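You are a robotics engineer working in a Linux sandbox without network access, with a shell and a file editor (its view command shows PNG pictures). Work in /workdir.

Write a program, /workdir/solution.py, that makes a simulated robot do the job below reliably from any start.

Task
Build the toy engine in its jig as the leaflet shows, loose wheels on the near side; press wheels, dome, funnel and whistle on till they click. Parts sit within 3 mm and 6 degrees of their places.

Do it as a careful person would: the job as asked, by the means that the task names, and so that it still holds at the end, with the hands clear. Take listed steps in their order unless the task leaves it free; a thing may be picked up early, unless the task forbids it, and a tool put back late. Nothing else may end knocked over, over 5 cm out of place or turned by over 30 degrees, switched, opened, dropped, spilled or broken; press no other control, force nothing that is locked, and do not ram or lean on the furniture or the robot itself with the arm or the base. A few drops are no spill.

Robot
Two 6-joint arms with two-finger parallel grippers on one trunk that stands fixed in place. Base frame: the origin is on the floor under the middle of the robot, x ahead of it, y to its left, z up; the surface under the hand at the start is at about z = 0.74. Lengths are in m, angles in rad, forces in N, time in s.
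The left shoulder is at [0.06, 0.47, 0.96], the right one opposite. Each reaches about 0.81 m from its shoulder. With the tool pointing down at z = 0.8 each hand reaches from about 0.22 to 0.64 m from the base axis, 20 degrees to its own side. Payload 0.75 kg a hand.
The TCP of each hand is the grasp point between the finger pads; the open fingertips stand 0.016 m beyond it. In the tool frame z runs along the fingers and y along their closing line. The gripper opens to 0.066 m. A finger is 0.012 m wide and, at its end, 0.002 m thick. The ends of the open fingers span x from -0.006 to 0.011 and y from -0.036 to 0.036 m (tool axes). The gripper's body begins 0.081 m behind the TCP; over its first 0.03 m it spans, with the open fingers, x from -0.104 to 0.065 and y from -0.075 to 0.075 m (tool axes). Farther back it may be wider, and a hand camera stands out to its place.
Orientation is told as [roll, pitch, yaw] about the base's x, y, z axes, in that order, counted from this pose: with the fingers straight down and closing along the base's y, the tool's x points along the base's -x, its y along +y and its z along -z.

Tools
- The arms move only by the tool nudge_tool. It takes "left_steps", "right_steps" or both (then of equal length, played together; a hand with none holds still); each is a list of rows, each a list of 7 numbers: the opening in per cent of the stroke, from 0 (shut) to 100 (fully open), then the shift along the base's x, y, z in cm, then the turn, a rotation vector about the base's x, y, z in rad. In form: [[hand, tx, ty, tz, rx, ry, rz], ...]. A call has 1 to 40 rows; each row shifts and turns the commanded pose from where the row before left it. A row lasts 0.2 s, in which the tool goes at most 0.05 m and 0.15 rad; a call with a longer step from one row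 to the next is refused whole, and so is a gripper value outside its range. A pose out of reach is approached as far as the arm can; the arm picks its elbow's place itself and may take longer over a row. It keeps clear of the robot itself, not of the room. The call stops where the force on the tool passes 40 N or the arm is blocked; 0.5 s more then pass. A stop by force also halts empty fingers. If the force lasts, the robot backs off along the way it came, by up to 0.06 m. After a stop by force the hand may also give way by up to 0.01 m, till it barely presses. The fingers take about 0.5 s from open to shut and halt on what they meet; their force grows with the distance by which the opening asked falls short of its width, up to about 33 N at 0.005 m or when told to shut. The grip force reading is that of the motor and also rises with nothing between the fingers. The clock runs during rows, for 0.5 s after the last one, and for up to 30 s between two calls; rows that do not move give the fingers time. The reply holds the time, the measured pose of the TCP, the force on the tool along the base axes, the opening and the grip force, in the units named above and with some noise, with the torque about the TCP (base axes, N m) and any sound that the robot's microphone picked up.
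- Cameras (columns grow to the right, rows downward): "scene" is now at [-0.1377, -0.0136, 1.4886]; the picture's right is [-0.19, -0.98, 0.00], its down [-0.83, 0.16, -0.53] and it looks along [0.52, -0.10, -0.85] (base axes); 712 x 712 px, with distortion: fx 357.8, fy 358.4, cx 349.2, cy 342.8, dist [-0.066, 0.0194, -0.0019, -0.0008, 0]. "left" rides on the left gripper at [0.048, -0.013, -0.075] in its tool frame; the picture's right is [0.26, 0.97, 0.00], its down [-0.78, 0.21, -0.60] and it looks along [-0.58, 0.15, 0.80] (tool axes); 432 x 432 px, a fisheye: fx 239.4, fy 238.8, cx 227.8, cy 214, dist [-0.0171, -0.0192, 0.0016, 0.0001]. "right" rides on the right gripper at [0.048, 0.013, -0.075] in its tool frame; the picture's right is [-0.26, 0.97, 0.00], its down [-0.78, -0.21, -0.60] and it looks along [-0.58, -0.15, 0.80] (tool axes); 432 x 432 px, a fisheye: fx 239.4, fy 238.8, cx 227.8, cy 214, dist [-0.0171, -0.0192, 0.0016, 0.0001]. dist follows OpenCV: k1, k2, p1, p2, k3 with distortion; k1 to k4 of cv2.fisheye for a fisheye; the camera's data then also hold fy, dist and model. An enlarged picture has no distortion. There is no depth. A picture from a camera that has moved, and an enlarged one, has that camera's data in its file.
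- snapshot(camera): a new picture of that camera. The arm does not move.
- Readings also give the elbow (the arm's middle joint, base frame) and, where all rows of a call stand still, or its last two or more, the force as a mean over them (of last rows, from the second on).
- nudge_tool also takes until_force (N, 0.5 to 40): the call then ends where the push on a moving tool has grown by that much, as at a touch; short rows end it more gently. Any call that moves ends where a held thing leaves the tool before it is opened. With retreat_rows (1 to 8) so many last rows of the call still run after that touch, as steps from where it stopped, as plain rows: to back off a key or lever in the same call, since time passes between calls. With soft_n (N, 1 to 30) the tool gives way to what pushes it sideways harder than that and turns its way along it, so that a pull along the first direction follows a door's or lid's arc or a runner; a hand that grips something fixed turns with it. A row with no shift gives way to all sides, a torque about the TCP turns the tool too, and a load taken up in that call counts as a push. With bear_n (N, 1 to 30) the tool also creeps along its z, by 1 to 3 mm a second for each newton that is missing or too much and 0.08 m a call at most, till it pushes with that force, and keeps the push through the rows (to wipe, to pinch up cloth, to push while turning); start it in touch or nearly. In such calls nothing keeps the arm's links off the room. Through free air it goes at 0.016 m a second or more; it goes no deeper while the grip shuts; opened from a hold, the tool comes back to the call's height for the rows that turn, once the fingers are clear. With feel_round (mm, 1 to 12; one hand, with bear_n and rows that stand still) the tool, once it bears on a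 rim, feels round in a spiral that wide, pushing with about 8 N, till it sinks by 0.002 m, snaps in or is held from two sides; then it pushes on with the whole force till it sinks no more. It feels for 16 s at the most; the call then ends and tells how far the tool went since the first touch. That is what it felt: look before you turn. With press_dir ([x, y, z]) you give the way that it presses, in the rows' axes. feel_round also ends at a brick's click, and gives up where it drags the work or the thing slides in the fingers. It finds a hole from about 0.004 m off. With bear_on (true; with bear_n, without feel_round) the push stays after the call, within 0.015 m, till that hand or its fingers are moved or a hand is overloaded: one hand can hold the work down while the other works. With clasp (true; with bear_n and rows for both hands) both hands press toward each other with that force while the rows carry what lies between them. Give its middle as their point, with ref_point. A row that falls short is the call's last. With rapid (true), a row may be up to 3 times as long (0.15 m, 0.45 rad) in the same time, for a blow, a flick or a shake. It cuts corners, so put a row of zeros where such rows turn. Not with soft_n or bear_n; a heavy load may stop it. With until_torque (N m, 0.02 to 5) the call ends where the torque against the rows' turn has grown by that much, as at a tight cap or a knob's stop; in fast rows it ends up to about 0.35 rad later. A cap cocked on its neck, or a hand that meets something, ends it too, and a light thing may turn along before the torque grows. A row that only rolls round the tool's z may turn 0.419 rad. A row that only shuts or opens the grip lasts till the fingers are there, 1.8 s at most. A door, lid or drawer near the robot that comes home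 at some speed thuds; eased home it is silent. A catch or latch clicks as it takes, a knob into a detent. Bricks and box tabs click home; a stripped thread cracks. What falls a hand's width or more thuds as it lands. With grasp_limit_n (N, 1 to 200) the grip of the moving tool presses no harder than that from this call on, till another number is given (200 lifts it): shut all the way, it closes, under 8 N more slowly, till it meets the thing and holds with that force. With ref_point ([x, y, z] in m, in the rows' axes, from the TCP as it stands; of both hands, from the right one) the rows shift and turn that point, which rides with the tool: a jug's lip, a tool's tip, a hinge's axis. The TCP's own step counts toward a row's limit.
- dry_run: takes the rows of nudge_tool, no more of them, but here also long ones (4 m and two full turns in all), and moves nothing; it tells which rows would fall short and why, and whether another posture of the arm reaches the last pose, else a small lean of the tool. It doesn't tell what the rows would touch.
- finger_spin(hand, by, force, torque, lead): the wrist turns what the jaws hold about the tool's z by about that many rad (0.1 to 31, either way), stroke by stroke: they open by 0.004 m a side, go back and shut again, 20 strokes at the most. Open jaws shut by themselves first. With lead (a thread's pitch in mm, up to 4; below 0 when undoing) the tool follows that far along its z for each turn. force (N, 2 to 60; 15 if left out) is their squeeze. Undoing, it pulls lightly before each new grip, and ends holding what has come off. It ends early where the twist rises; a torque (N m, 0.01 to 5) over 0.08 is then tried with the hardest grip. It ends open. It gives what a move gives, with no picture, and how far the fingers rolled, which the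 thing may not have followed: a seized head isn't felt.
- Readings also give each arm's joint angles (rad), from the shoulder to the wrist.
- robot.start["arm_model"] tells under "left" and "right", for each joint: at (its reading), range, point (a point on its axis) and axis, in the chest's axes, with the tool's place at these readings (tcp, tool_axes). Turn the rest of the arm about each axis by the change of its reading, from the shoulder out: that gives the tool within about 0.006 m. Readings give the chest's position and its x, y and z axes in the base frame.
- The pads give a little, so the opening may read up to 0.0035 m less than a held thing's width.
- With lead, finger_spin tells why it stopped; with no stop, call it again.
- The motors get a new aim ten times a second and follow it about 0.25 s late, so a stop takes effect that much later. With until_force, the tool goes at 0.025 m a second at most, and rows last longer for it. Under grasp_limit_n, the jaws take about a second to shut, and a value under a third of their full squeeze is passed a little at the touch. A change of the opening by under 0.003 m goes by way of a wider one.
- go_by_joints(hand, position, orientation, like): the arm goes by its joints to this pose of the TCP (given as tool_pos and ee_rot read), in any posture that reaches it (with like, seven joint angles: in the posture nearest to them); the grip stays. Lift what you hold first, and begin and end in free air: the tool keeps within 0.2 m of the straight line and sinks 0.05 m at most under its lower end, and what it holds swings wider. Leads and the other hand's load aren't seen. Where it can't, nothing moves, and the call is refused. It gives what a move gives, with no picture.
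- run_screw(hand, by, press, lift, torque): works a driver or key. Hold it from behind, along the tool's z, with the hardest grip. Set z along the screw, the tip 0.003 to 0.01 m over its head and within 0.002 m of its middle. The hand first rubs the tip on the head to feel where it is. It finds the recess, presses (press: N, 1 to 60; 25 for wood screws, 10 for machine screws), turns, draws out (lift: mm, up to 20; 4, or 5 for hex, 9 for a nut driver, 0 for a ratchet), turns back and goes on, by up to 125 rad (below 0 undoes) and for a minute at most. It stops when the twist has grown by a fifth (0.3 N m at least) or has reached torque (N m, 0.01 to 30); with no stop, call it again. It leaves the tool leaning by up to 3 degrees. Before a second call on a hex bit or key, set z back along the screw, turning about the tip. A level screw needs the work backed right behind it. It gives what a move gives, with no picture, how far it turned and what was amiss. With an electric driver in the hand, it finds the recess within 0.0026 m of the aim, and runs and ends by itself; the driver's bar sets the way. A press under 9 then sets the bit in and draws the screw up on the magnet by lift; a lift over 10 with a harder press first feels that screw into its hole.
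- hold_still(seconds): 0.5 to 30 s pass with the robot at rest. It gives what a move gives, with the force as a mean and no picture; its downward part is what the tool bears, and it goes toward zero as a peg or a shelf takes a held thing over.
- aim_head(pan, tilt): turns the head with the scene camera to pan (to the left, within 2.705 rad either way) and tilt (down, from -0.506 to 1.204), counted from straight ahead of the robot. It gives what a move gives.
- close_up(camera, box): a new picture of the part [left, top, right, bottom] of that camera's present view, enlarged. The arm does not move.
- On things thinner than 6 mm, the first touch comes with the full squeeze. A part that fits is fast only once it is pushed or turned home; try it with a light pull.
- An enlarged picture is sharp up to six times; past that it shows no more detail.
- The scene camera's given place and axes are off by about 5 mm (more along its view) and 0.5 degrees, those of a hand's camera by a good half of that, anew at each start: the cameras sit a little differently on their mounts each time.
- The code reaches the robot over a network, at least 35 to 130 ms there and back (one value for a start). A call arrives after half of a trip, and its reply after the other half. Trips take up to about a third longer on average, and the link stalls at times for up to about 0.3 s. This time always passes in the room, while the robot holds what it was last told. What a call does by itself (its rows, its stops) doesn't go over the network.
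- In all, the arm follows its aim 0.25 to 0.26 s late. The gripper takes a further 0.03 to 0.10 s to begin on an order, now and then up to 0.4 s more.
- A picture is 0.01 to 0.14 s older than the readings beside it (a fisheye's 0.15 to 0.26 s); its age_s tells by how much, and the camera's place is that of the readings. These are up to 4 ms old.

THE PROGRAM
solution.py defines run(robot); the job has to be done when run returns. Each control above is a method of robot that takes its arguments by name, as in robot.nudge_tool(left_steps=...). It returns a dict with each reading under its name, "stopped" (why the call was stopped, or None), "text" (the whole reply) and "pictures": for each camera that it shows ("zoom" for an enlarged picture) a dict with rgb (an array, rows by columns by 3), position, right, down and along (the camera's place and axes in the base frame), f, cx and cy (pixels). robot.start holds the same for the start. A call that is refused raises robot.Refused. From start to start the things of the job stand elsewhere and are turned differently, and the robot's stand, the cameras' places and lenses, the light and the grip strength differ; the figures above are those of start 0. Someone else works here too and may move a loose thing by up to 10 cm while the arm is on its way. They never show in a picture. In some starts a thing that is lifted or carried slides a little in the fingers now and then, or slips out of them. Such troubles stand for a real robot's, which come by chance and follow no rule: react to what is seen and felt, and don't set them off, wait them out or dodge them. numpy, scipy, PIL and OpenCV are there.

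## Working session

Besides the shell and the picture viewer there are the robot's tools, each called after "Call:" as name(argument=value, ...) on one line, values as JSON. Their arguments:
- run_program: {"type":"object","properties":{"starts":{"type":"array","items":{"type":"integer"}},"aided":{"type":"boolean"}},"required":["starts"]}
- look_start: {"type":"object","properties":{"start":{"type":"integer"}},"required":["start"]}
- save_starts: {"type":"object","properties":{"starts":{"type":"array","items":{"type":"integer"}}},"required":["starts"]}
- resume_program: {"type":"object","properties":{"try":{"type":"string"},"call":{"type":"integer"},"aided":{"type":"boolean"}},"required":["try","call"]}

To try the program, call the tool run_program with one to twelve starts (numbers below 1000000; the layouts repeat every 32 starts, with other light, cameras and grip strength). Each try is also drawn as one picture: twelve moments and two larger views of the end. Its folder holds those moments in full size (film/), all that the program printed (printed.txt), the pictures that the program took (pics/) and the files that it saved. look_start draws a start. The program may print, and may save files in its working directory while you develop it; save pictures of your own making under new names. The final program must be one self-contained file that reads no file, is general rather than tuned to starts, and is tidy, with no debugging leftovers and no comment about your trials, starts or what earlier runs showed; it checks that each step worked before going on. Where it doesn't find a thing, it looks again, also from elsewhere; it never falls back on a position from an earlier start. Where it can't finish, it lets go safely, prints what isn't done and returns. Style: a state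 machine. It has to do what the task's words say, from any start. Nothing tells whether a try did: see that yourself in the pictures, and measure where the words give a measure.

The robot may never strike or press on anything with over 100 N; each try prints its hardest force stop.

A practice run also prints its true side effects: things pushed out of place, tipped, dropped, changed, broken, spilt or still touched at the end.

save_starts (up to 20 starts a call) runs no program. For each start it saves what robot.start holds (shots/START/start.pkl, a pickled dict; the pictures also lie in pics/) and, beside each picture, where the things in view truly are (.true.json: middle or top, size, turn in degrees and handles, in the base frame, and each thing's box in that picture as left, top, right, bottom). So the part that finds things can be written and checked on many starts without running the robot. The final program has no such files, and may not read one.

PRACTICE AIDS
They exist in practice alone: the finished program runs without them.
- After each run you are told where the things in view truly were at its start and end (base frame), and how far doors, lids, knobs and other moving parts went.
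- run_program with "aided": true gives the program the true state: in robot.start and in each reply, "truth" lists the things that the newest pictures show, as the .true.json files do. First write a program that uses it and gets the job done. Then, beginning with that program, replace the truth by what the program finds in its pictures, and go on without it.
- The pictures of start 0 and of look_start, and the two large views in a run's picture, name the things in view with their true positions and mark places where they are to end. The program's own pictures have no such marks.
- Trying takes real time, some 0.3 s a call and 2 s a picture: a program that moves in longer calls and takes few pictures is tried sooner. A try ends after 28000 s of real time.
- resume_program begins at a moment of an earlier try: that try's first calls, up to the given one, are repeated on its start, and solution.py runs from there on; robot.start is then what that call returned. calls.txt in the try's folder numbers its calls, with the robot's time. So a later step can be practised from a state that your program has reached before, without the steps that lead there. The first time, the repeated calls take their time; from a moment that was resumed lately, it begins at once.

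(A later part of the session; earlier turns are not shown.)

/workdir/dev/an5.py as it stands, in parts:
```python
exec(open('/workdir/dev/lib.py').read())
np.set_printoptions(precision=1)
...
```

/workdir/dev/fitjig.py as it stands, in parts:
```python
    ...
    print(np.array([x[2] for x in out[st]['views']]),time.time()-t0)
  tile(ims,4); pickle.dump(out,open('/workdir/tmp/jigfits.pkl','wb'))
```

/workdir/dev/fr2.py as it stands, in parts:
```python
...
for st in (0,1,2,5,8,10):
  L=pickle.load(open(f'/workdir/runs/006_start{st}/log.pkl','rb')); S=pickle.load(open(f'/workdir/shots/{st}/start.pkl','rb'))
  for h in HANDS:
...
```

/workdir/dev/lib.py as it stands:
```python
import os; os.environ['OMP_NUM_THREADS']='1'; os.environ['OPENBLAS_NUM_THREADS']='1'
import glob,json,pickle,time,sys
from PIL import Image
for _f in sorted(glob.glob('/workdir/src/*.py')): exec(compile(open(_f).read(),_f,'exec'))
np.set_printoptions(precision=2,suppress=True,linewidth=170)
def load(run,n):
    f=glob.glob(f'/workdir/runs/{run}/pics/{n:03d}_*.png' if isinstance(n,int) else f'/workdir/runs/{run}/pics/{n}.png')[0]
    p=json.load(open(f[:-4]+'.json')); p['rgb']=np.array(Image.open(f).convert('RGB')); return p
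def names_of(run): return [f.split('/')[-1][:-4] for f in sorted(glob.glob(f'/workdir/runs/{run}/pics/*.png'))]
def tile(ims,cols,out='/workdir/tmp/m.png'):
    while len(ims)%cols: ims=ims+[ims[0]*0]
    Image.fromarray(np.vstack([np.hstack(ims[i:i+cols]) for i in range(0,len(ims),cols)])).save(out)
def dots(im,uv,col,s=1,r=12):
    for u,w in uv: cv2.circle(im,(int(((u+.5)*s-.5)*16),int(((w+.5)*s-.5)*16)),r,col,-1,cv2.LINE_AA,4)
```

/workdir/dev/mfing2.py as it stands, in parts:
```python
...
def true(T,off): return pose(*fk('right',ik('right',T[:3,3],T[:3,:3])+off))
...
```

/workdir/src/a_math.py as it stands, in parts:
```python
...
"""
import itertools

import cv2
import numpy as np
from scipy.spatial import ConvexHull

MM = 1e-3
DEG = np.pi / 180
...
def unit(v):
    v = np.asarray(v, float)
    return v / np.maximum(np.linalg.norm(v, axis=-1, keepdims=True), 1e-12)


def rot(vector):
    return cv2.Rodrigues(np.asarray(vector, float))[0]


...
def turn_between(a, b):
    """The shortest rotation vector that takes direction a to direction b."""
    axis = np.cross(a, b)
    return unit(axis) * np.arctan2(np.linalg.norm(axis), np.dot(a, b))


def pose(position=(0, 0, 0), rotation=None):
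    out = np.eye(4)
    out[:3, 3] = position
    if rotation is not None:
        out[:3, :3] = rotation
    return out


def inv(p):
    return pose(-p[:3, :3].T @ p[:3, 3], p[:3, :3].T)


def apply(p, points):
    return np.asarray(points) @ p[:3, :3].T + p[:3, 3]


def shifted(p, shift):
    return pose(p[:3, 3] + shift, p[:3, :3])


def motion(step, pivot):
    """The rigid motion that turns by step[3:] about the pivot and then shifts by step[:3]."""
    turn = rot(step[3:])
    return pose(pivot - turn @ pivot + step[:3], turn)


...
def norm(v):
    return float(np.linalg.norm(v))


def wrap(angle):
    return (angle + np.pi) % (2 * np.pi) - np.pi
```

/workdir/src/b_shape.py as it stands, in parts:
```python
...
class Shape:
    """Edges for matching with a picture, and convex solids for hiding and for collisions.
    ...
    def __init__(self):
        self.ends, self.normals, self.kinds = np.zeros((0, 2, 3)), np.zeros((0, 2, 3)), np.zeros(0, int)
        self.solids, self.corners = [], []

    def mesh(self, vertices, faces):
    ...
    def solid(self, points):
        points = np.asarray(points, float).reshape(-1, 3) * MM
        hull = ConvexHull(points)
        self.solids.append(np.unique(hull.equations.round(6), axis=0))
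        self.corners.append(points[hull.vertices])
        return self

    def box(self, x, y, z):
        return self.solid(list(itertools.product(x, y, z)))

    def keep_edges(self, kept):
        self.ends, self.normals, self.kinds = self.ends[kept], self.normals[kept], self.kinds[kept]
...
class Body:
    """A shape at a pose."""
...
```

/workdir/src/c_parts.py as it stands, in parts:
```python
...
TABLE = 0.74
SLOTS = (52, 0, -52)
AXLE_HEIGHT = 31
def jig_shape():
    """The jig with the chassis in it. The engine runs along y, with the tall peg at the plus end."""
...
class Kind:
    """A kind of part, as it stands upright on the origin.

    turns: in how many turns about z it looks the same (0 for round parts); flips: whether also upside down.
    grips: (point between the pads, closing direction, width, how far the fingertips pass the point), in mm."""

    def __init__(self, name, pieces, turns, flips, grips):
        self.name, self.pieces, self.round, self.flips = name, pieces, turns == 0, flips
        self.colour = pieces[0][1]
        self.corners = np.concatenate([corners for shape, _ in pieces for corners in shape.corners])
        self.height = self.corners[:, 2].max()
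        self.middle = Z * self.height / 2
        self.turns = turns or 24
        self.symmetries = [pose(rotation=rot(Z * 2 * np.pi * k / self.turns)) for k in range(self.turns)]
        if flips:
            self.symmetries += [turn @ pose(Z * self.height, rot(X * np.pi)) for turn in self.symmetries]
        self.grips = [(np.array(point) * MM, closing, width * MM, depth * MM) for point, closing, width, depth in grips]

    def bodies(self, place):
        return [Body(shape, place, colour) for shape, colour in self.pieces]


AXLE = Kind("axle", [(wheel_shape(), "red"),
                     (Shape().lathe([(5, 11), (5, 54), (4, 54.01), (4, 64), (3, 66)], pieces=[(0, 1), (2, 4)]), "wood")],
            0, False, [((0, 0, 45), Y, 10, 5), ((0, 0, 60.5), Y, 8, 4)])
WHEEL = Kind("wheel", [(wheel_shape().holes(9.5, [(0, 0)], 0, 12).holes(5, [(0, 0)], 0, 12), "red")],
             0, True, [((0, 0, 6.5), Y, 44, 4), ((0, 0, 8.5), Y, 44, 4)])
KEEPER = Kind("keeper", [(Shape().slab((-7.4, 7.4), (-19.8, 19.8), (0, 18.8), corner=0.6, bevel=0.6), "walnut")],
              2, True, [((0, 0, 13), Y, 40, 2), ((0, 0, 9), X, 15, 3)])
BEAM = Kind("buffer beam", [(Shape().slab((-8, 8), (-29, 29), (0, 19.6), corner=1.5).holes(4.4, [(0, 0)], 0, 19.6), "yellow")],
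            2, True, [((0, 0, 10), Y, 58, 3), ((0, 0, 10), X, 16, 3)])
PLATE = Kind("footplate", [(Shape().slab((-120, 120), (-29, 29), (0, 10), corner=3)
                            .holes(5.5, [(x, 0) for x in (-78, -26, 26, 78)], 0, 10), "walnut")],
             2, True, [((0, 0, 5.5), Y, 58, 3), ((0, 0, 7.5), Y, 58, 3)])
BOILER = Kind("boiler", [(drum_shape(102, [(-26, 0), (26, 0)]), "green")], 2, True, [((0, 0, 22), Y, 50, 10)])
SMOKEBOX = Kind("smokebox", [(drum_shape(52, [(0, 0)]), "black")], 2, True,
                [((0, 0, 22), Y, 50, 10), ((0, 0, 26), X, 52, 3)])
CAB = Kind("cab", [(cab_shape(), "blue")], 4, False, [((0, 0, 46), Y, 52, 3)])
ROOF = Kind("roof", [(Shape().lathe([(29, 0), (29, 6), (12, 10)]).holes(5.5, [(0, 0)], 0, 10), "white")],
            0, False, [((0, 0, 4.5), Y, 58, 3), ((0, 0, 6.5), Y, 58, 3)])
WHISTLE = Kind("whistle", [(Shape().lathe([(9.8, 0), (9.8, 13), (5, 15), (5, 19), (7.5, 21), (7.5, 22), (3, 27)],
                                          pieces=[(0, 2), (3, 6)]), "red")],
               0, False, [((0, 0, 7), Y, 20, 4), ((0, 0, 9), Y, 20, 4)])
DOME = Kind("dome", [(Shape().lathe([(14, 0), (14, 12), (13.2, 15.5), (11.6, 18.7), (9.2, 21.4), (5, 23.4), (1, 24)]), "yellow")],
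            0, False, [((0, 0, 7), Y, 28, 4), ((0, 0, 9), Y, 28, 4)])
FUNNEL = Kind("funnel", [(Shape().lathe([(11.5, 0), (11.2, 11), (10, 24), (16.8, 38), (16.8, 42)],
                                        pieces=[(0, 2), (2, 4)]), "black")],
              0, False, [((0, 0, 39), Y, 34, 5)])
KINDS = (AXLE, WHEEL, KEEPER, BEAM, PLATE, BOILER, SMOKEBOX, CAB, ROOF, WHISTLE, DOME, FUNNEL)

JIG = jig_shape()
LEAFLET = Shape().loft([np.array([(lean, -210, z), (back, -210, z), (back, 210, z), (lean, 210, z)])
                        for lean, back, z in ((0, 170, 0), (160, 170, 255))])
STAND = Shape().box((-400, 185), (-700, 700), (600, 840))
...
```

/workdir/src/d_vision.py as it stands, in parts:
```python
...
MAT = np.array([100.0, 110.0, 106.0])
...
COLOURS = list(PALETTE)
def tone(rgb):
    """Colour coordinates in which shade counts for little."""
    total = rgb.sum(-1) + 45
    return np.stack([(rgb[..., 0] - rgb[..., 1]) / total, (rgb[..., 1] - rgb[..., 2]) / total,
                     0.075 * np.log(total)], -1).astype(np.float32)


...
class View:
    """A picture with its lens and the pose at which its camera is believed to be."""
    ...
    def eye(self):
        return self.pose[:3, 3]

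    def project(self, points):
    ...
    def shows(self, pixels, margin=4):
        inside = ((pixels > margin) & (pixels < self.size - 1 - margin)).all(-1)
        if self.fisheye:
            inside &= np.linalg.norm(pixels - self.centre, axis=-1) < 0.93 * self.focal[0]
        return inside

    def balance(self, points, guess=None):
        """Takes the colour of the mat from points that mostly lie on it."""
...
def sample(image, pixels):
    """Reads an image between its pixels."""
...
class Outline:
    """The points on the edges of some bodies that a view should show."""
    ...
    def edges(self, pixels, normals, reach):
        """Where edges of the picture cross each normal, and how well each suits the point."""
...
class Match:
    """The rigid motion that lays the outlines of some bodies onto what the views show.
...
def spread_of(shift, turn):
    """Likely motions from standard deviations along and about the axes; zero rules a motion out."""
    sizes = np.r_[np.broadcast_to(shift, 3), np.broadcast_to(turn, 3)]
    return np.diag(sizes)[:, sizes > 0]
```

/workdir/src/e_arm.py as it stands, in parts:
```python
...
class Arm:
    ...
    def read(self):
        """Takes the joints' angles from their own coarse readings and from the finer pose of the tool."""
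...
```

```bash
cd /workdir && cat >> src/b_shape.py <<'E'
class Cluster:
    """The solids of some bodies with points on their edges, for measuring distances."""

    def __init__(self, bodies):
        self.planes = [planes @ inv(body.pose) for body in bodies for planes in body.shape.solids]
        corners = [apply(body.pose, corners) for body in bodies for corners in body.shape.corners]
        self.centres = np.array([(points.min(0) + points.max(0)) / 2 for points in corners])
        self.radii = np.array([np.linalg.norm(points - centre, axis=1).max() for points, centre in zip(corners, self.centres)])
        self.points = np.concatenate([apply(body.pose, body.shape.cloud) for body in bodies])

    def distance(self, points, limit):
        near = cdist(self.centres, points) < self.radii[:, None] + limit
        return min([limit] + [(points[near[k]] @ self.planes[k][:, :3].T + self.planes[k][:, 3]).max(1).min()
                              for k in np.flatnonzero(near.any(1))])

    def clearance(self, other, place, limit):
        """The distance, up to the limit, to another cluster that is put at a pose."""
        return other.distance(apply(inv(place), self.points), self.distance(apply(place, other.points), limit))


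E
python3 - <<'E'
s=open('/workdir/src/b_shape.py').read()
s=s.replace('''        self.solids, self.corners = [], []
''','''        self.solids, self.corners, self.cloud = [], [], np.zeros((0, 3))
''')
s=s.replace('''        self.corners.append(points[hull.vertices])
        return self
''','''        self.corners.append(points[hull.vertices])
        spacing = max(4 * MM, np.ptp(points, axis=0).max() / 25)
        cloud = np.concatenate([points[hull.vertices]] + [np.linspace(a, b, int(norm(b - a) / spacing) + 2) for face in points[hull.simplices]
                                                          for a, b in itertools.combinations(face, 2)])
        self.cloud = np.r_[self.cloud, cloud[np.unique((cloud / spacing).round(), axis=0, return_index=True)[1]], points[hull.vertices]]
        return self
''')
open('/workdir/src/b_shape.py','w').write(s)
s=open('/workdir/src/a_math.py').read()
s=s.replace("from scipy.spatial import ConvexHull","from scipy.spatial import ConvexHull\nfrom scipy.spatial.distance import cdist").replace("import itertools","import functools\nimport itertools")
open('/workdir/src/a_math.py','w').write(s)
s=open('/workdir/src/c_parts.py').read()
s=s.replace('''    grips: (point between the pads, closing direction, width, how far the fingertips pass the point), in mm."""

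    def __init__(self, name, pieces, turns, flips, grips):''','''    grips: (point between the pads, closing direction, width, how far the fingertips pass the point), in mm.
    sides: the directions that can point down once it has fallen over."""

    def __init__(self, name, pieces, turns, flips, grips, sides=()):''')
s=s.replace('''for point, closing, width, depth in grips]
''','''for point, closing, width, depth in grips]
        self.rests = [np.eye(4)] + [self.resting(pose(rotation=rot(turn_between(unit(side + 1e-6 * X), -Z)))) for side in sides]

    def resting(self, place):
        """The same turn, with the middle above the origin and the lowest point on it."""
        return shifted(place, -np.r_[apply(place, self.middle)[:2], apply(place, self.corners)[:, 2].min()])
''')
open('/workdir/src/c_parts.py','w').write(s)
E
cat > src/f_world.py <<'E'
# ----------------------------------------------------------------------------- the table

class Thing:
    """One part, where it is believed to be."""

    def __init__(self, kind, place):
        self.kind, self.pose, self.fitted = kind, place, False

    @property
    def bodies(self):
        return self.kind.bodies(self.pose)

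    @property
    def middle(self):
        return apply(self.pose, self.kind.middle)


class World:
    """The jig, the leaflet and the parts that have been found."""

    def __init__(self, jig):
        self.jig, self.leaflet, self.things = jig, None, []

    def fixtures(self):
        leaflet = [] if self.leaflet is None else [Body(LEAFLET, self.leaflet, "white")]
        return [Body(STAND, np.eye(4), "black")] + leaflet

    def engine(self, without=None):
        return [Body(JIG, self.jig, "wood")] + [body for thing in self.things if thing.fitted and thing is not without
                                                for body in thing.bodies]

    def loose(self, without=None):
        return [body for thing in self.things if not thing.fitted and thing is not without for body in thing.bodies]

    def bodies(self, without=None):
        return self.fixtures() + self.engine(without) + self.loose(without)

    def missing(self):
        """The kinds of the parts that have not been found, one entry a part."""
        return list((Counter(step.kind for step in STEPS) - Counter(thing.kind for thing in self.things)).elements())

    def mat_points(self):
        return self.jig[:3, 3] + np.mgrid[-0.2:0.2:0.008, -0.55:0.55:0.008, 0:1].reshape(3, -1).T


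class Ground:
    """Views from one eye, laid flat on a stretch of the table, in which parts are found by their colours."""

    STEP = 1.5 * MM

    def __init__(self, views, low, high, known):
        self.views, self.eye, self.low = views, views[0].eye, np.asarray(low, float)
        rows, columns = np.mgrid[low[0]:high[0]:self.STEP, low[1]:high[1]:self.STEP]
        grid = np.stack([rows, columns, np.full(rows.shape, TABLE)], -1)
        self.open = np.zeros(rows.shape, np.uint8)
        self.chances = {colour: np.zeros(rows.shape, np.float32) for colour in COLOURS[1:]}
        for view in views:
            pixels = view.project(grid)
            fresh = view.shows(pixels, 2) & (self.open == 0)
            self.open[fresh] = 1
            for colour, chance in self.chances.items():
                chance[fresh] = sample(view.chance(colour), pixels[fresh])
        self.guesses = {}
        self.cover(known)

    def cells(self, points):
        """The column and row on which the eye sees each point."""
        drop = np.maximum(self.eye[2] - points[:, 2:], 0.01)
        return ((self.eye + (points - self.eye) * (self.eye[2] - TABLE) / drop)[:, :2] - self.low)[:, ::-1] / self.STEP

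    def paint(self, canvas, body, value, origin=(0, 0)):
        for corners in body.shape.corners:
            outline = cv2.convexHull(((self.cells(apply(body.pose, corners)) - origin) * 8).round().astype(np.int32))
            cv2.fillConvexPoly(canvas, outline, value, shift=3)

    def cover(self, bodies):
        """Leaves out what these bodies hide."""
        hidden = np.zeros_like(self.open)
        for body in bodies:
            self.paint(hidden, body, 1)
        self.open &= 1 - cv2.dilate(hidden, np.ones((3, 3), np.uint8))

    def patches(self, colour):
        mask = cv2.morphologyEx((self.chances[colour] > 0.5) * self.open, cv2.MORPH_OPEN, np.ones((3, 3), np.uint8))
        return [tuple(stats) for stats in cv2.connectedComponentsWithStats(mask)[2][1:] if 35 < stats[4] < 30000]

    def fit(self, kind, place, patch):
        """Slides the part's silhouette over a patch. Gives the area explained, its share of the whole, and the pose."""
        cells = self.cells(apply(place, kind.corners))
        origin = np.floor(cells.min(0)) - 4
        labels = np.zeros((np.ceil(cells.max(0)) + 5 - origin).astype(int)[::-1], np.uint8)
        for label, body in enumerate(kind.bodies(place), 1):
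            self.paint(labels, body, label, origin)
        around = cv2.dilate(labels, np.ones((7, 7), np.uint8)).astype(bool) & (labels == 0)
        margin = np.maximum(np.array(labels.shape[::-1]) - patch[2:4], 0) + 5
        corner, size = np.array(patch[:2]) - margin, np.array(patch[2:4]) + 2 * margin

        def window(image):
            return cv2.warpAffine(image, np.c_[np.eye(2), -corner], tuple(map(int, size)), flags=cv2.INTER_NEAREST)

        def slide(image, template):
            return cv2.matchTemplate(image, template.astype(np.float32), cv2.TM_CCORR)

        seen = window(self.open).astype(np.float32)
        gain = -slide(seen * window(self.chances[kind.colour]), around)
        for label, (_, colour) in enumerate(kind.pieces, 1):
            gain += slide(seen * (1.7 * window(self.chances[colour]) - 0.7), labels == label)
        _, best, _, at = cv2.minMaxLoc(gain)
        share = best / max(slide(seen, labels > 0)[at[::-1]], 0.5 * np.count_nonzero(labels))
        nearer = 1 - kind.height / 2 / (self.eye[2] - TABLE)
        return best, share, shifted(place, np.r_[(corner + at - origin)[::-1] * self.STEP * nearer, 0])

    def guess(self, kind, patch, fallen):
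        if (kind, patch, fallen) not in self.guesses:
            centre = np.r_[self.low + (np.array(patch[:2]) + np.array(patch[2:4]) / 2)[::-1] * self.STEP, TABLE]
            centre[:2] += (self.eye - centre)[:2] * kind.height / 2 / (self.eye[2] - TABLE)
            count = 6 if kind is CAB else 30 if kind is PLATE else 12
            turns = [(0, [0] if kind.round else np.arange(count) * 2 * np.pi / kind.turns / count)]
            turns += [(rest, np.arange(24) * np.pi / 12) for rest in range(1, len(kind.rests) if fallen else 0)]
            fits = [self.fit(kind, pose(centre, rot(Z * yaw)) @ kind.rests[rest], patch) for rest, yaws in turns for yaw in yaws]
            self.guesses[kind, patch, fallen] = self.fit(kind, max(fits, key=lambda fit: fit[0])[2], patch)
        return self.guesses[kind, patch, fallen]

    def find(self, kinds, hiders, fallen=False):
        """The parts of these kinds that show, best explained first, each confirmed by its edges."""
        kinds, found, refused = list(kinds), [], set()
        while True:
            guesses = [(*self.guess(kind, patch, fallen), kind, patch) for kind in dict.fromkeys(kinds)
                       for patch in self.patches(kind.colour) if (kind, patch) not in refused]
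            guesses = [guess for guess in guesses if guess[1] > 0.3]
            if not guesses:
                return found
            _, _, place, kind, patch = max(guesses, key=lambda guess: guess[0] * guess[1])
            thing = Thing(kind, place)
            views = [view for view in self.views if view.shows(view.project(thing.middle), -20)]
            match = Match(views or self.views, thing.bodies, hiders + [body for other in found for body in other.bodies],
                          thing.middle, spread_of((3 * MM, 3 * MM, 0), (0, 0, 0.1)))
            if match.score < 0.55:
                refused.add((kind, patch))
                continue
            thing.pose, thing.score = match.motion @ place, match.score
            found.append(thing)
            kinds.remove(kind)
            self.cover(thing.bodies)


E
python3 - <<'E'
s=open('/workdir/src/a_math.py').read()
s=s.replace("import itertools\n","import itertools\nfrom collections import Counter\n")
open('/workdir/src/a_math.py','w').write(s)
s=open('/workdir/src/c_parts.py').read()
s=s.replace('''JIG = jig_shape()''','''

class Step:
    """One part's place in the jig's frame, in mm. It is guided from travel above that place to short of it."""

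    def __init__(self, kind, position, turn, travel, short=0):
        self.kind, self.place = kind, pose(np.array(position) * MM, rot(turn * np.pi / 2))
        self.travel, self.short = travel * MM, short * MM


STEPS = ([Step(AXLE, (32, y, AXLE_HEIGHT), -Y, 30) for y in SLOTS]
         + [Step(WHEEL, (-22, y, AXLE_HEIGHT), -Y, 12) for y in SLOTS]
         + [Step(KEEPER, (0, y, 37), Z, 19, short=7) for y in SLOTS]
         + [Step(BEAM, (0, y, 36), Z, 20) for y in (110.5, -110.5)]
         + [Step(PLATE, (0, 0, 55.8), Z, 96), Step(BOILER, (0, 0, 65.8), Z, 55), Step(SMOKEBOX, (0, -78, 65.8), Z, 55),
            Step(CAB, (0, 78, 65.8), Z, 86), Step(ROOF, (0, 78, 131.8), Z, 20), Step(WHISTLE, (0, 78, 141.8), Z, 10),
            Step(DOME, (0, -26, 109.8), Z, 11), Step(FUNNEL, (0, -78, 109.8), Z, 11)])

JIG = jig_shape()''').replace("KINDS = (AXLE, WHEEL, KEEPER, BEAM, PLATE, BOILER, SMOKEBOX, CAB, ROOF, WHISTLE, DOME, FUNNEL)\n\n","")
open('/workdir/src/c_parts.py','w').write(s)
E
cat >> dev/lib.py <<'E'
KINDS=list(dict.fromkeys(s.kind for s in STEPS))
def kind_of(name): return next((k for k in KINDS[::-1] if name.endswith(k.name)),None)
def truth(st):
    d={}
    for f in sorted(glob.glob(f'/workdir/shots/{st}/pics/*.true.json')):
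        for t in json.load(open(f))['things']: d[t['name'],tuple(t['centre'])]=t
    return list(d.values())
def overlay(v,rgb,bodies,s=1,hiders=(),im=None,col=(0,255,0)):
    if im is None: im=cv2.resize(rgb,None,fx=s,fy=s,interpolation=cv2.INTER_CUBIC)
    o=Outline(v,bodies,list(hiders),np.eye(4),spacing=4/s); dots(im,v.project(o.points),col,s,11); return im
E
cat > dev/det.py <<'E'
exec(open('/workdir/dev/lib.py').read())
J=pickle.load(open('/workdir/tmp/jigfits.pkl','rb')); ims=[]
for st in map(int,sys.argv[1:]):
    run=f'006_start{st}'; names=names_of(run)[3:]; w=World(J[st]['J']); t0=time.time()
    P=[load(run,n) for n in names[:7]]; V=[View(p) for p in P]; V[0].balance(w.mat_points())
    for v in V[1:]: v.balance(w.mat_points(),V[0].mat)
    best=None
    for dx in (.2,.3):
      for dy in (-.07,.07):
        L=shifted(w.jig,np.array([dx,dy,0])); m=Match([V[0]],[Body(LEAFLET,L,'white')],w.engine(),L[:3,3],spread_of((.04,.04,0),(0,0,.15)))
        if best is None or m.score>best[0]: best=(m.score,m.motion@L)
    w.leaflet=best[1]; t1=time.time()
    y=w.jig[1,3]; g=Ground(V[1:],(.17,y-.63),(.82,y+.63),w.bodies()); w.things=g.find(w.missing(),w.bodies())
    print(st,'leaflet %.2f'%best[0],(w.leaflet-w.jig)[:2,3],'t %.1f %.1f'%(t1-t0,time.time()-t1),'missing',[k.name for k in w.missing()],'scores',' '.join('%s%.2f'%(t.kind.name[:3],t.score) for t in w.things))
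    es=[]
    for t in truth(st):
        k=kind_of(t['name']); c=[x for x in w.things if x.kind is k]
        if not c: continue
        x=min(c,key=lambda x:norm(x.middle-t['centre'])); e=(x.middle-t['centre'])*1e3; ey=0 if k.round else wrap((np.arctan2(x.pose[1,0],x.pose[0,0])-t['yaw']*DEG)*k.turns)/k.turns/DEG
        es.append(np.r_[e[:2],ey])
        if norm(e)>14 or abs(ey)>5: print('   off',k.name,e,ey)
    print('   err',np.mean(es,0),np.std(es,0))
    im=overlay(V[0],P[0]['rgb'],w.bodies()[1:],2); ims.append(im[180:900,150:1350])
tile(ims,1)
E
python3 dev/det.py 0 2 5 8 10 1
```

```text
0 leaflet 0.74 [0.26 0.06] t 0.9 18.4 missing ['keeper'] scores boi1.00 cab1.00 foo1.00 roo0.92 smo0.79 axl1.00 axl1.00 buf1.00 axl0.99 whe0.99 whe1.00 whe1.00 buf0.99 dom1.00 fun0.96 kee0.98 whi0.99 kee0.90
   off keeper [ 88.08 124.26   0.4 ] 42.48644821722331
   err [ 4.84 10.79  2.48] [21.56 29.32 10.34]
2 leaflet 0.75 [ 0.18 -0.11] t 1.0 11.1 missing ['keeper', 'keeper', 'keeper'] scores boi1.00 cab1.00 foo0.96 buf1.00 roo0.92 axl1.00 axl1.00 buf1.00 whe1.00 whe1.00 whe1.00 smo0.89 dom1.00 axl0.98 whi1.00 fun0.93
   err [ 1.3   1.89 -0.04] [0.66 1.03 0.2 ]
5 leaflet 0.70 [0.24 0.11] t 0.7 17.9 missing ['keeper', 'keeper'] scores cab1.00 boi0.90 foo0.97 roo0.94 buf0.99 axl0.99 buf1.00 axl0.99 whe0.99 whe1.00 whe1.00 dom1.00 smo0.96 axl1.00 whi1.00 fun0.91 kee0.99
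   off axle [-4.   14.83  0.  ] 0
   off keeper [-354.59  -20.12    0.4 ] -56.5338461091022
   off axle [-3.99 13.82  0.  ] 0
   off keeper [-105.59 -116.12    0.4 ] 2.4661538908977967
   off keeper [-5.59 12.88  0.4 ] 0.46615389089779385
   off buffer beam [-5.88 13.86 -0.2 ] -0.739474880008056
   off boiler [-8.32 12.74  0.  ] 0.1291826357390548
   off cab [-7.11 12.97  0.  ] 0.6466006634539883
   off roof [-6.71 12.56  0.  ] 0
   off wheel [-5.11 13.16  0.  ] 0
   off wheel [-5.26 14.06  0.  ] 0
   off wheel [-4.2  16.68  0.  ] 0
   err [-33.63   3.15  -3.36] [86.33 31.86 13.74]
8 leaflet 0.74 [0.22 0.04] t 0.9 13.7 missing ['keeper', 'keeper', 'keeper', 'buffer beam', 'footplate', 'funnel'] scores cab0.98 boi0.82 buf1.00 axl0.99 axl0.99 axl0.96 smo0.88 whe1.00 whe0.99 whe1.00 dom1.00 roo0.88 whi0.97
   err [ 4.35 -4.61 -0.05] [1.05 1.98 0.31]
10 leaflet 0.73 [0.27 0.01] t 0.7 14.3 missing ['footplate'] scores boi0.90 cab1.00 smo0.91 roo0.94 buf1.00 axl1.00 axl1.00 axl0.99 buf1.00 whe0.99 whe1.00 whe1.00 dom1.00 fun0.95 kee1.00 whi1.00 kee1.00 kee0.99
   err [1.12 7.38 0.16] [0.32 0.5  0.4 ]
1 leaflet 0.75 [0.25 0.06] t 0.9 15.5 missing ['keeper', 'keeper', 'footplate', 'smokebox', 'funnel'] scores cab1.00 boi0.92 roo0.89 axl0.99 axl0.99 axl1.00 buf1.00 whe1.00 whe1.00 dom1.00 whe0.96 whi1.00 kee0.56 buf1.00
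   off keeper [-345.77  279.51    0.4 ] -80.37699764487624
   off keeper [-202.77   77.51    0.4 ] -3.3769976448762415
   off keeper [-290.77   49.51    0.4 ] -37.37699764487626
   err [-58.28  28.22  -8.75] [118.84  73.42  22.04]
```

```bash
cd /workdir && cat > dev/det2.py <<'E'
exec(open('/workdir/dev/lib.py').read())
J=pickle.load(open('/workdir/tmp/jigfits.pkl','rb')); ims=[]
COL={'mat':(0,0,0),'wood':(230,190,130),'walnut':(255,0,255),'red':(255,0,0),'yellow':(255,255,0),'green':(0,255,0),'blue':(0,0,255),'white':(255,255,255),'black':(0,160,160)}
for st in map(int,sys.argv[1:]):
    run=f'006_start{st}'; names=names_of(run)[3:]; w=World(J[st]['J'])
    P=[load(run,n) for n in names[:7]]; V=[View(p) for p in P]; V[0].balance(w.mat_points())
    for v in V[1:]: v.balance(w.mat_points(),V[0].mat)
    print(st,[v.mat.round() for v in V])
    y=w.jig[1,3]; r,c=np.mgrid[.80:.2:-.002,y+.63:y-.63:-.002]; G=np.stack([r,c,r*0+.74],-1); a=np.zeros(r.shape+(3,)); b=a.copy(); done=np.zeros(r.shape,bool)
    for v in V[1:]:
        px=v.project(G); f=v.shows(px,2)&~done; done|=f; a[f]=sample(v.image,px[f]); b[f]=sum(sample(v.chance(k),px[f])[:,None]*np.array(COL[k]) for k in COL)
    ims+=[a.clip(0,255).astype(np.uint8),b.clip(0,255).astype(np.uint8)]
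tile(ims,2)
E
python3 dev/det2.py 2 8 1 10
```

```text
2 [array([125., 119., 106.], dtype=float32), array([120., 116., 103.], dtype=float32), array([111., 107.,  95.], dtype=float32), array([119., 116., 104.], dtype=float32), array([115., 110.,  98.], dtype=float32), array([118., 114., 102.], dtype=float32), array([121., 117., 105.], dtype=float32)]
8 [array([119., 122., 109.], dtype=float32), array([130., 133., 121.], dtype=float32), array([126., 130., 118.], dtype=float32), array([136., 141., 128.], dtype=float32), array([133., 137., 125.], dtype=float32), array([138., 142., 130.], dtype=float32), array([138., 142., 130.], dtype=float32)]
1 [array([114., 115.,  97.], dtype=float32), array([113., 114.,  97.], dtype=float32), array([108., 109.,  92.], dtype=float32), array([117., 120., 103.], dtype=float32), array([113., 114.,  97.], dtype=float32), array([113., 114.,  97.], dtype=float32), array([117., 120., 103.], dtype=float32)]
10 [array([90., 92., 88.], dtype=float32), array([95., 99., 95.], dtype=float32), array([91., 95., 92.], dtype=float32), array([ 99., 103., 101.], dtype=float32), array([92., 96., 93.], dtype=float32), array([ 98., 101.,  98.], dtype=float32), array([ 98., 103., 100.], dtype=float32)]
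```

View /workdir/tmp/m.png

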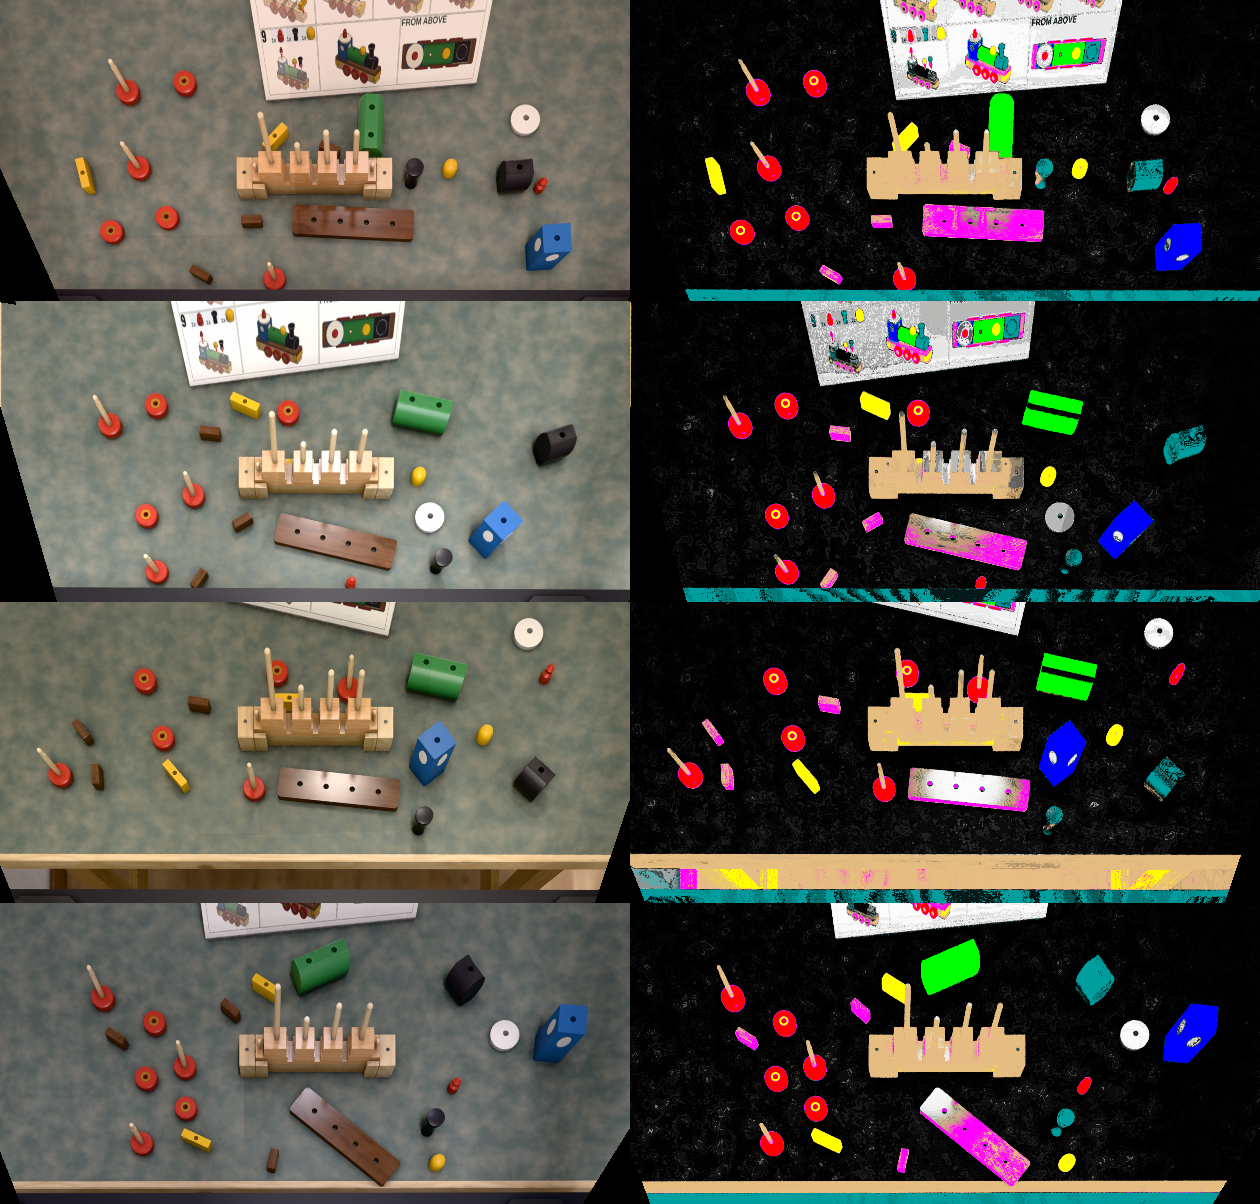

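```bash
cd /workdir && cat > dev/col.py <<'E'
exec(open('/workdir/dev/lib.py').read())
J=pickle.load(open('/workdir/tmp/jigfits.pkl','rb')); S={c:[] for c in COLOURS}; W={}
def sil(v,b,shape):
    m=np.zeros(shape,np.uint8)
    for c in b.shape.corners:
        P=apply(b.pose,c)
        if (((P-v.eye)@v.pose[:3,2])<0.01).any(): continue
        cv2.fillConvexPoly(m,cv2.convexHull((v.project(P)*8).clip(-2e4,2e4).astype(np.int32)),1,shift=3)
    return m
rs=np.random.RandomState(0)
for st in (0,1,2,5,8,10):
    run=f'006_start{st}'; names=names_of(run)[3:]; w=World(J[st]['J'])
    P=[load(run,n) for n in names[:7]]; V=[View(p) for p in P]; V[0].balance(w.mat_points())
    for v in V[1:]: v.balance(w.mat_points(),V[0].mat)
    ms=[]
    for dx in (.2,.3):
      for dy in (-.07,.07):
        L=shifted(w.jig,np.array([dx,dy,0])); m=Match([V[0]],[Body(LEAFLET,L,'white')],w.engine(),L[:3,3],spread_of((.04,.04,0),(0,0,.15))); ms.append((m.score,m.motion@L))
    w.leaflet=max(ms,key=lambda m:m[0])[1]
    y=w.jig[1,3]; g=Ground(V[1:],(.17,y-.63),(.82,y+.63),w.bodies()); w.things=[t for t in g.find(w.missing(),w.bodies()) if t.score>.75]
    es=[]
    for t in truth(st):
        c=[x.middle-t['centre'] for x in w.things if x.kind is kind_of(t['name']) and norm(x.middle-t['centre'])<.025]
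        es+=c
    e=np.median(es,0)*[1,1,0]
    for t in truth(st):
        k=kind_of(t['name'])
        if not [x for x in w.things if x.kind is k and norm(x.middle-t['centre'])<.025]:
            th=Thing(k,pose(np.r_[t['centre'][:2],.74]+e,rot(Z*t['yaw']*DEG))); w.things.append(th)
    W[st]=(w.jig,w.leaflet,[(t.kind.name,t.pose) for t in w.things])
    views=[(v,0) for v in V[1:]]
    for n,cam,sc,*_ in J[st]['views'][::2]:
        if sc>.8: v=View(load(run,n)); v.pose=cam; v.balance(w.mat_points()); views.append((v,1))
    for v,hand in views:
        B=w.bodies(); sh=v.image.shape[:2]
        if hand:
            h='left' if v is None else None
        M=[sil(v,b,sh) for b in B]; k=np.ones((7,7),np.uint8); D=[cv2.dilate(m,k) for m in M]; tot=sum(D)
        yy,xx=np.mgrid[:sh[0],:sh[1]]; ok=v.shows(np.stack([xx,yy],-1))
        if hand: ok&=(yy<200)&(abs(xx-228)<110)|(yy<120)
        matm=sil(v,Body(Shape().box((-200,170),(-300,300),(-1,0)),w.jig),sh) if not hand else np.zeros(sh,np.uint8)
        if hand:
            px=v.project(w.jig[:3,3]+np.mgrid[-.2:.17:.002,-.5:.5:.002,0:1].reshape(3,-1).T); px=px[v.shows(px)].astype(int); matm[px[:,1],px[:,0]]=1
        else: matm=sil(v,Body(Shape().box((-200,170),(-550,550),(-1,0)),w.jig),sh)
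        items=[('mat',(matm>0)&(tot==0))]+[(b.colour,(cv2.erode(m,np.ones((5,5),np.uint8))>0)&(tot==1)) for b,m in zip(B[2:],M[2:])]
        for c,m in items:
            px=v.image[m&ok]*MAT/v.mat
            if len(px): S[c].append(np.c_[px[rs.choice(len(px),min(len(px),1500 if c=='mat' else 150),replace=False)],np.full(min(len(px),1500 if c=='mat' else 150),hand)])
S={c:np.concatenate(s) for c,s in S.items()}; pickle.dump((S,W),open('/workdir/tmp/col.pkl','wb')); print({c:len(s) for c,s in S.items()})
E
python3 dev/col.py; cat > dev/col2.py <<'E'
exec(open('/workdir/dev/lib.py').read())
S,W=pickle.load(open('/workdir/tmp/col.pkl','rb'))
COL={'mat':(110,110,110),'wood':(230,190,130),'walnut':(255,0,255),'red':(255,0,0),'yellow':(255,255,0),'green':(0,255,0),'blue':(60,60,255),'white':(255,255,255),'black':(0,200,200)}
ims=[]
for hand in (0,1):
  for ax in ((0,2),(0,1)):
    im=np.zeros((500,600,3),np.uint8)
    for c in COL:
        s=S[c][S[c][:,3]==hand][:,:3]; s=s[np.random.permutation(len(s))[:2500]]; t=tone(s); u=(t[:,0]+.2)/.65*600
        v=500-(t[:,2]/.075-4)/3*500 if ax[1]==2 else 500-(t[:,1]+.25)/.65*500
        im[v.clip(0,499).astype(int),u.clip(0,599).astype(int)]=COL[c]
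    ims.append(im)
tile(ims,2)
E
python3 dev/col2.py
```

```text
{'mat': 190500, 'wood': 23151, 'walnut': 35770, 'red': 36452, 'yellow': 20170, 'green': 9315, 'blue': 4360, 'white': 5761, 'black': 7443}
```

View /workdir/tmp/m.png

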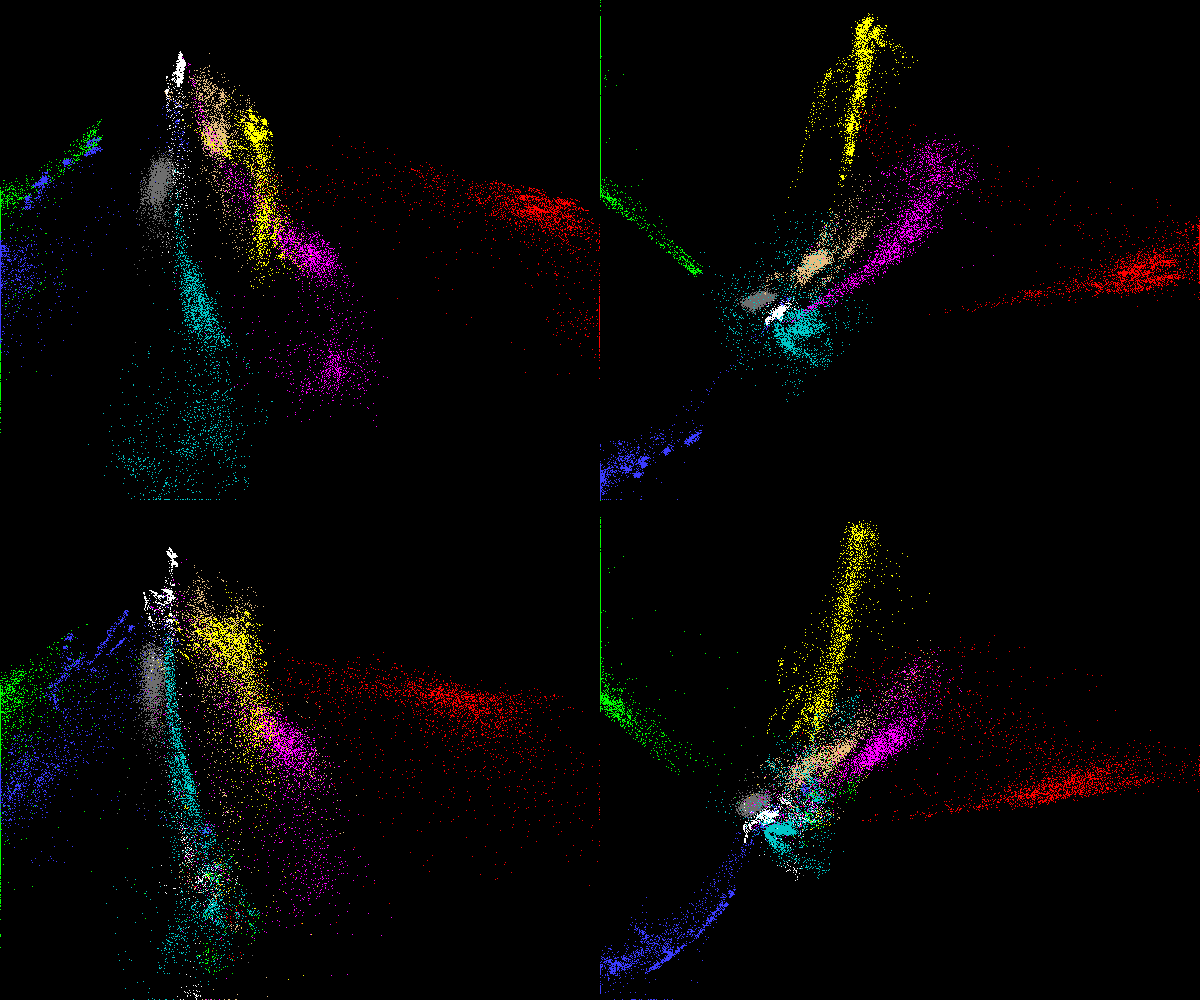

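```bash
cd /workdir && cat > dev/col3.py <<'E'
exec(open('/workdir/dev/lib.py').read())
from scipy.cluster.vq import kmeans2
S,W=pickle.load(open('/workdir/tmp/col.pkl','rb')); C={}
for c,s in S.items():
    t=tone(s[:,:3]); b=s[:,:3].sum(1); hand=s[:,3]>0
    keep={'mat':(t[:,0]<0.0)&(b>120),'wood':(b>200)&(t[:,1]>.02)&(t[:,0]>0),'walnut':(t[:,0]>.0)&~(hand&(t[:,0]<.08)&(b<300)),'red':t[:,0]>.13,'yellow':t[:,1]>.14,'green':t[:,0]<-.06,'blue':t[:,1]<-.05,'white':b>420,'black':~(hand&(t[:,1]>.02))}[c]
    s=s[keep]; C[c]=s
    s=np.concatenate([x[np.random.RandomState(0).choice(len(x),3000)] for x in (s[s[:,3]==0],s[s[:,3]==1])]); t=tone(s[:,:3]).astype(float)
    _,l=kmeans2(t,8,minit='++',seed=1,iter=30); out=sorted([(np.median(s[l==i,:3],0).round().astype(int).tolist(),int((l==i).sum()/60),round(float(s[l==i,3].mean()),1)) for i in range(8)],key=lambda r:sum(r[0]))
    print(c,' '.join(f'{tuple(a)}:{n}%,{h}' for a,n,h in out))
pickle.dump(C,open('/workdir/tmp/colc.pkl','wb'))
E
python3 dev/col3.py
```

```text
mat (62, 70, 65):2%,0.7 (78, 91, 89):5%,0.6 (90, 99, 95):15%,0.4 (94, 107, 106):16%,0.7 (104, 115, 112):25%,0.4 (110, 117, 113):17%,0.1 (110, 113, 122):0%,0.9 (111, 126, 126):17%,0.9
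wood (109, 79, 42):3%,0.8 (104, 89, 59):4%,0.5 (132, 105, 71):8%,0.6 (131, 114, 86):9%,0.7 (173, 143, 108):13%,0.7 (161, 148, 121):22%,0.4 (178, 157, 126):21%,0.3 (206, 193, 167):16%,0.4
walnut (39, 25, 8):6%,0.7 (45, 24, 4):5%,0.2 (46, 27, 4):8%,0.2 (79, 49, 21):6%,0.3 (92, 60, 34):19%,0.4 (95, 67, 46):28%,0.7 (102, 76, 59):17%,0.6 (139, 125, 124):7%,0.3
red (96, 16, 4):4%,0.0 (95, 21, 6):5%,0.1 (173, 52, 36):28%,0.1 (166, 58, 46):24%,0.6 (162, 77, 43):4%,0.8 (153, 94, 42):5%,0.7 (163, 67, 59):20%,0.9 (159, 84, 80):6%,0.9
yellow (111, 90, 5):12%,0.5 (108, 87, 13):4%,0.7 (104, 88, 28):3%,1.0 (133, 108, 3):20%,0.3 (198, 166, 27):13%,0.4 (207, 174, 45):16%,0.4 (179, 161, 86):12%,0.9 (206, 176, 66):17%,0.5
green (10, 57, 15):5%,0.4 (23, 61, 13):3%,0.6 (23, 86, 37):10%,0.4 (36, 95, 47):15%,0.5 (56, 124, 72):27%,0.4 (66, 130, 83):20%,0.7 (76, 134, 93):9%,0.7 (114, 162, 136):7%,0.2
blue (2, 26, 64):1%,0.6 (9, 53, 98):19%,0.1 (16, 52, 93):20%,0.6 (23, 55, 92):10%,0.8 (74, 96, 125):3%,0.8 (43, 99, 176):18%,0.2 (68, 116, 194):18%,0.5 (102, 139, 202):9%,1.0
white (156, 164, 170):5%,0.8 (159, 184, 206):4%,1.0 (170, 195, 207):7%,1.0 (182, 192, 200):10%,1.0 (185, 198, 208):20%,0.4 (210, 213, 218):16%,0.0 (235, 236, 238):14%,0.0 (235, 244, 251):20%,0.7
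black (6, 9, 10):8%,0.3 (14, 11, 10):6%,0.5 (16, 14, 7):5%,0.0 (18, 14, 16):5%,0.4 (21, 18, 25):8%,0.5 (41, 37, 41):21%,0.3 (49, 48, 55):26%,0.6 (83, 87, 97):17%,0.9
```

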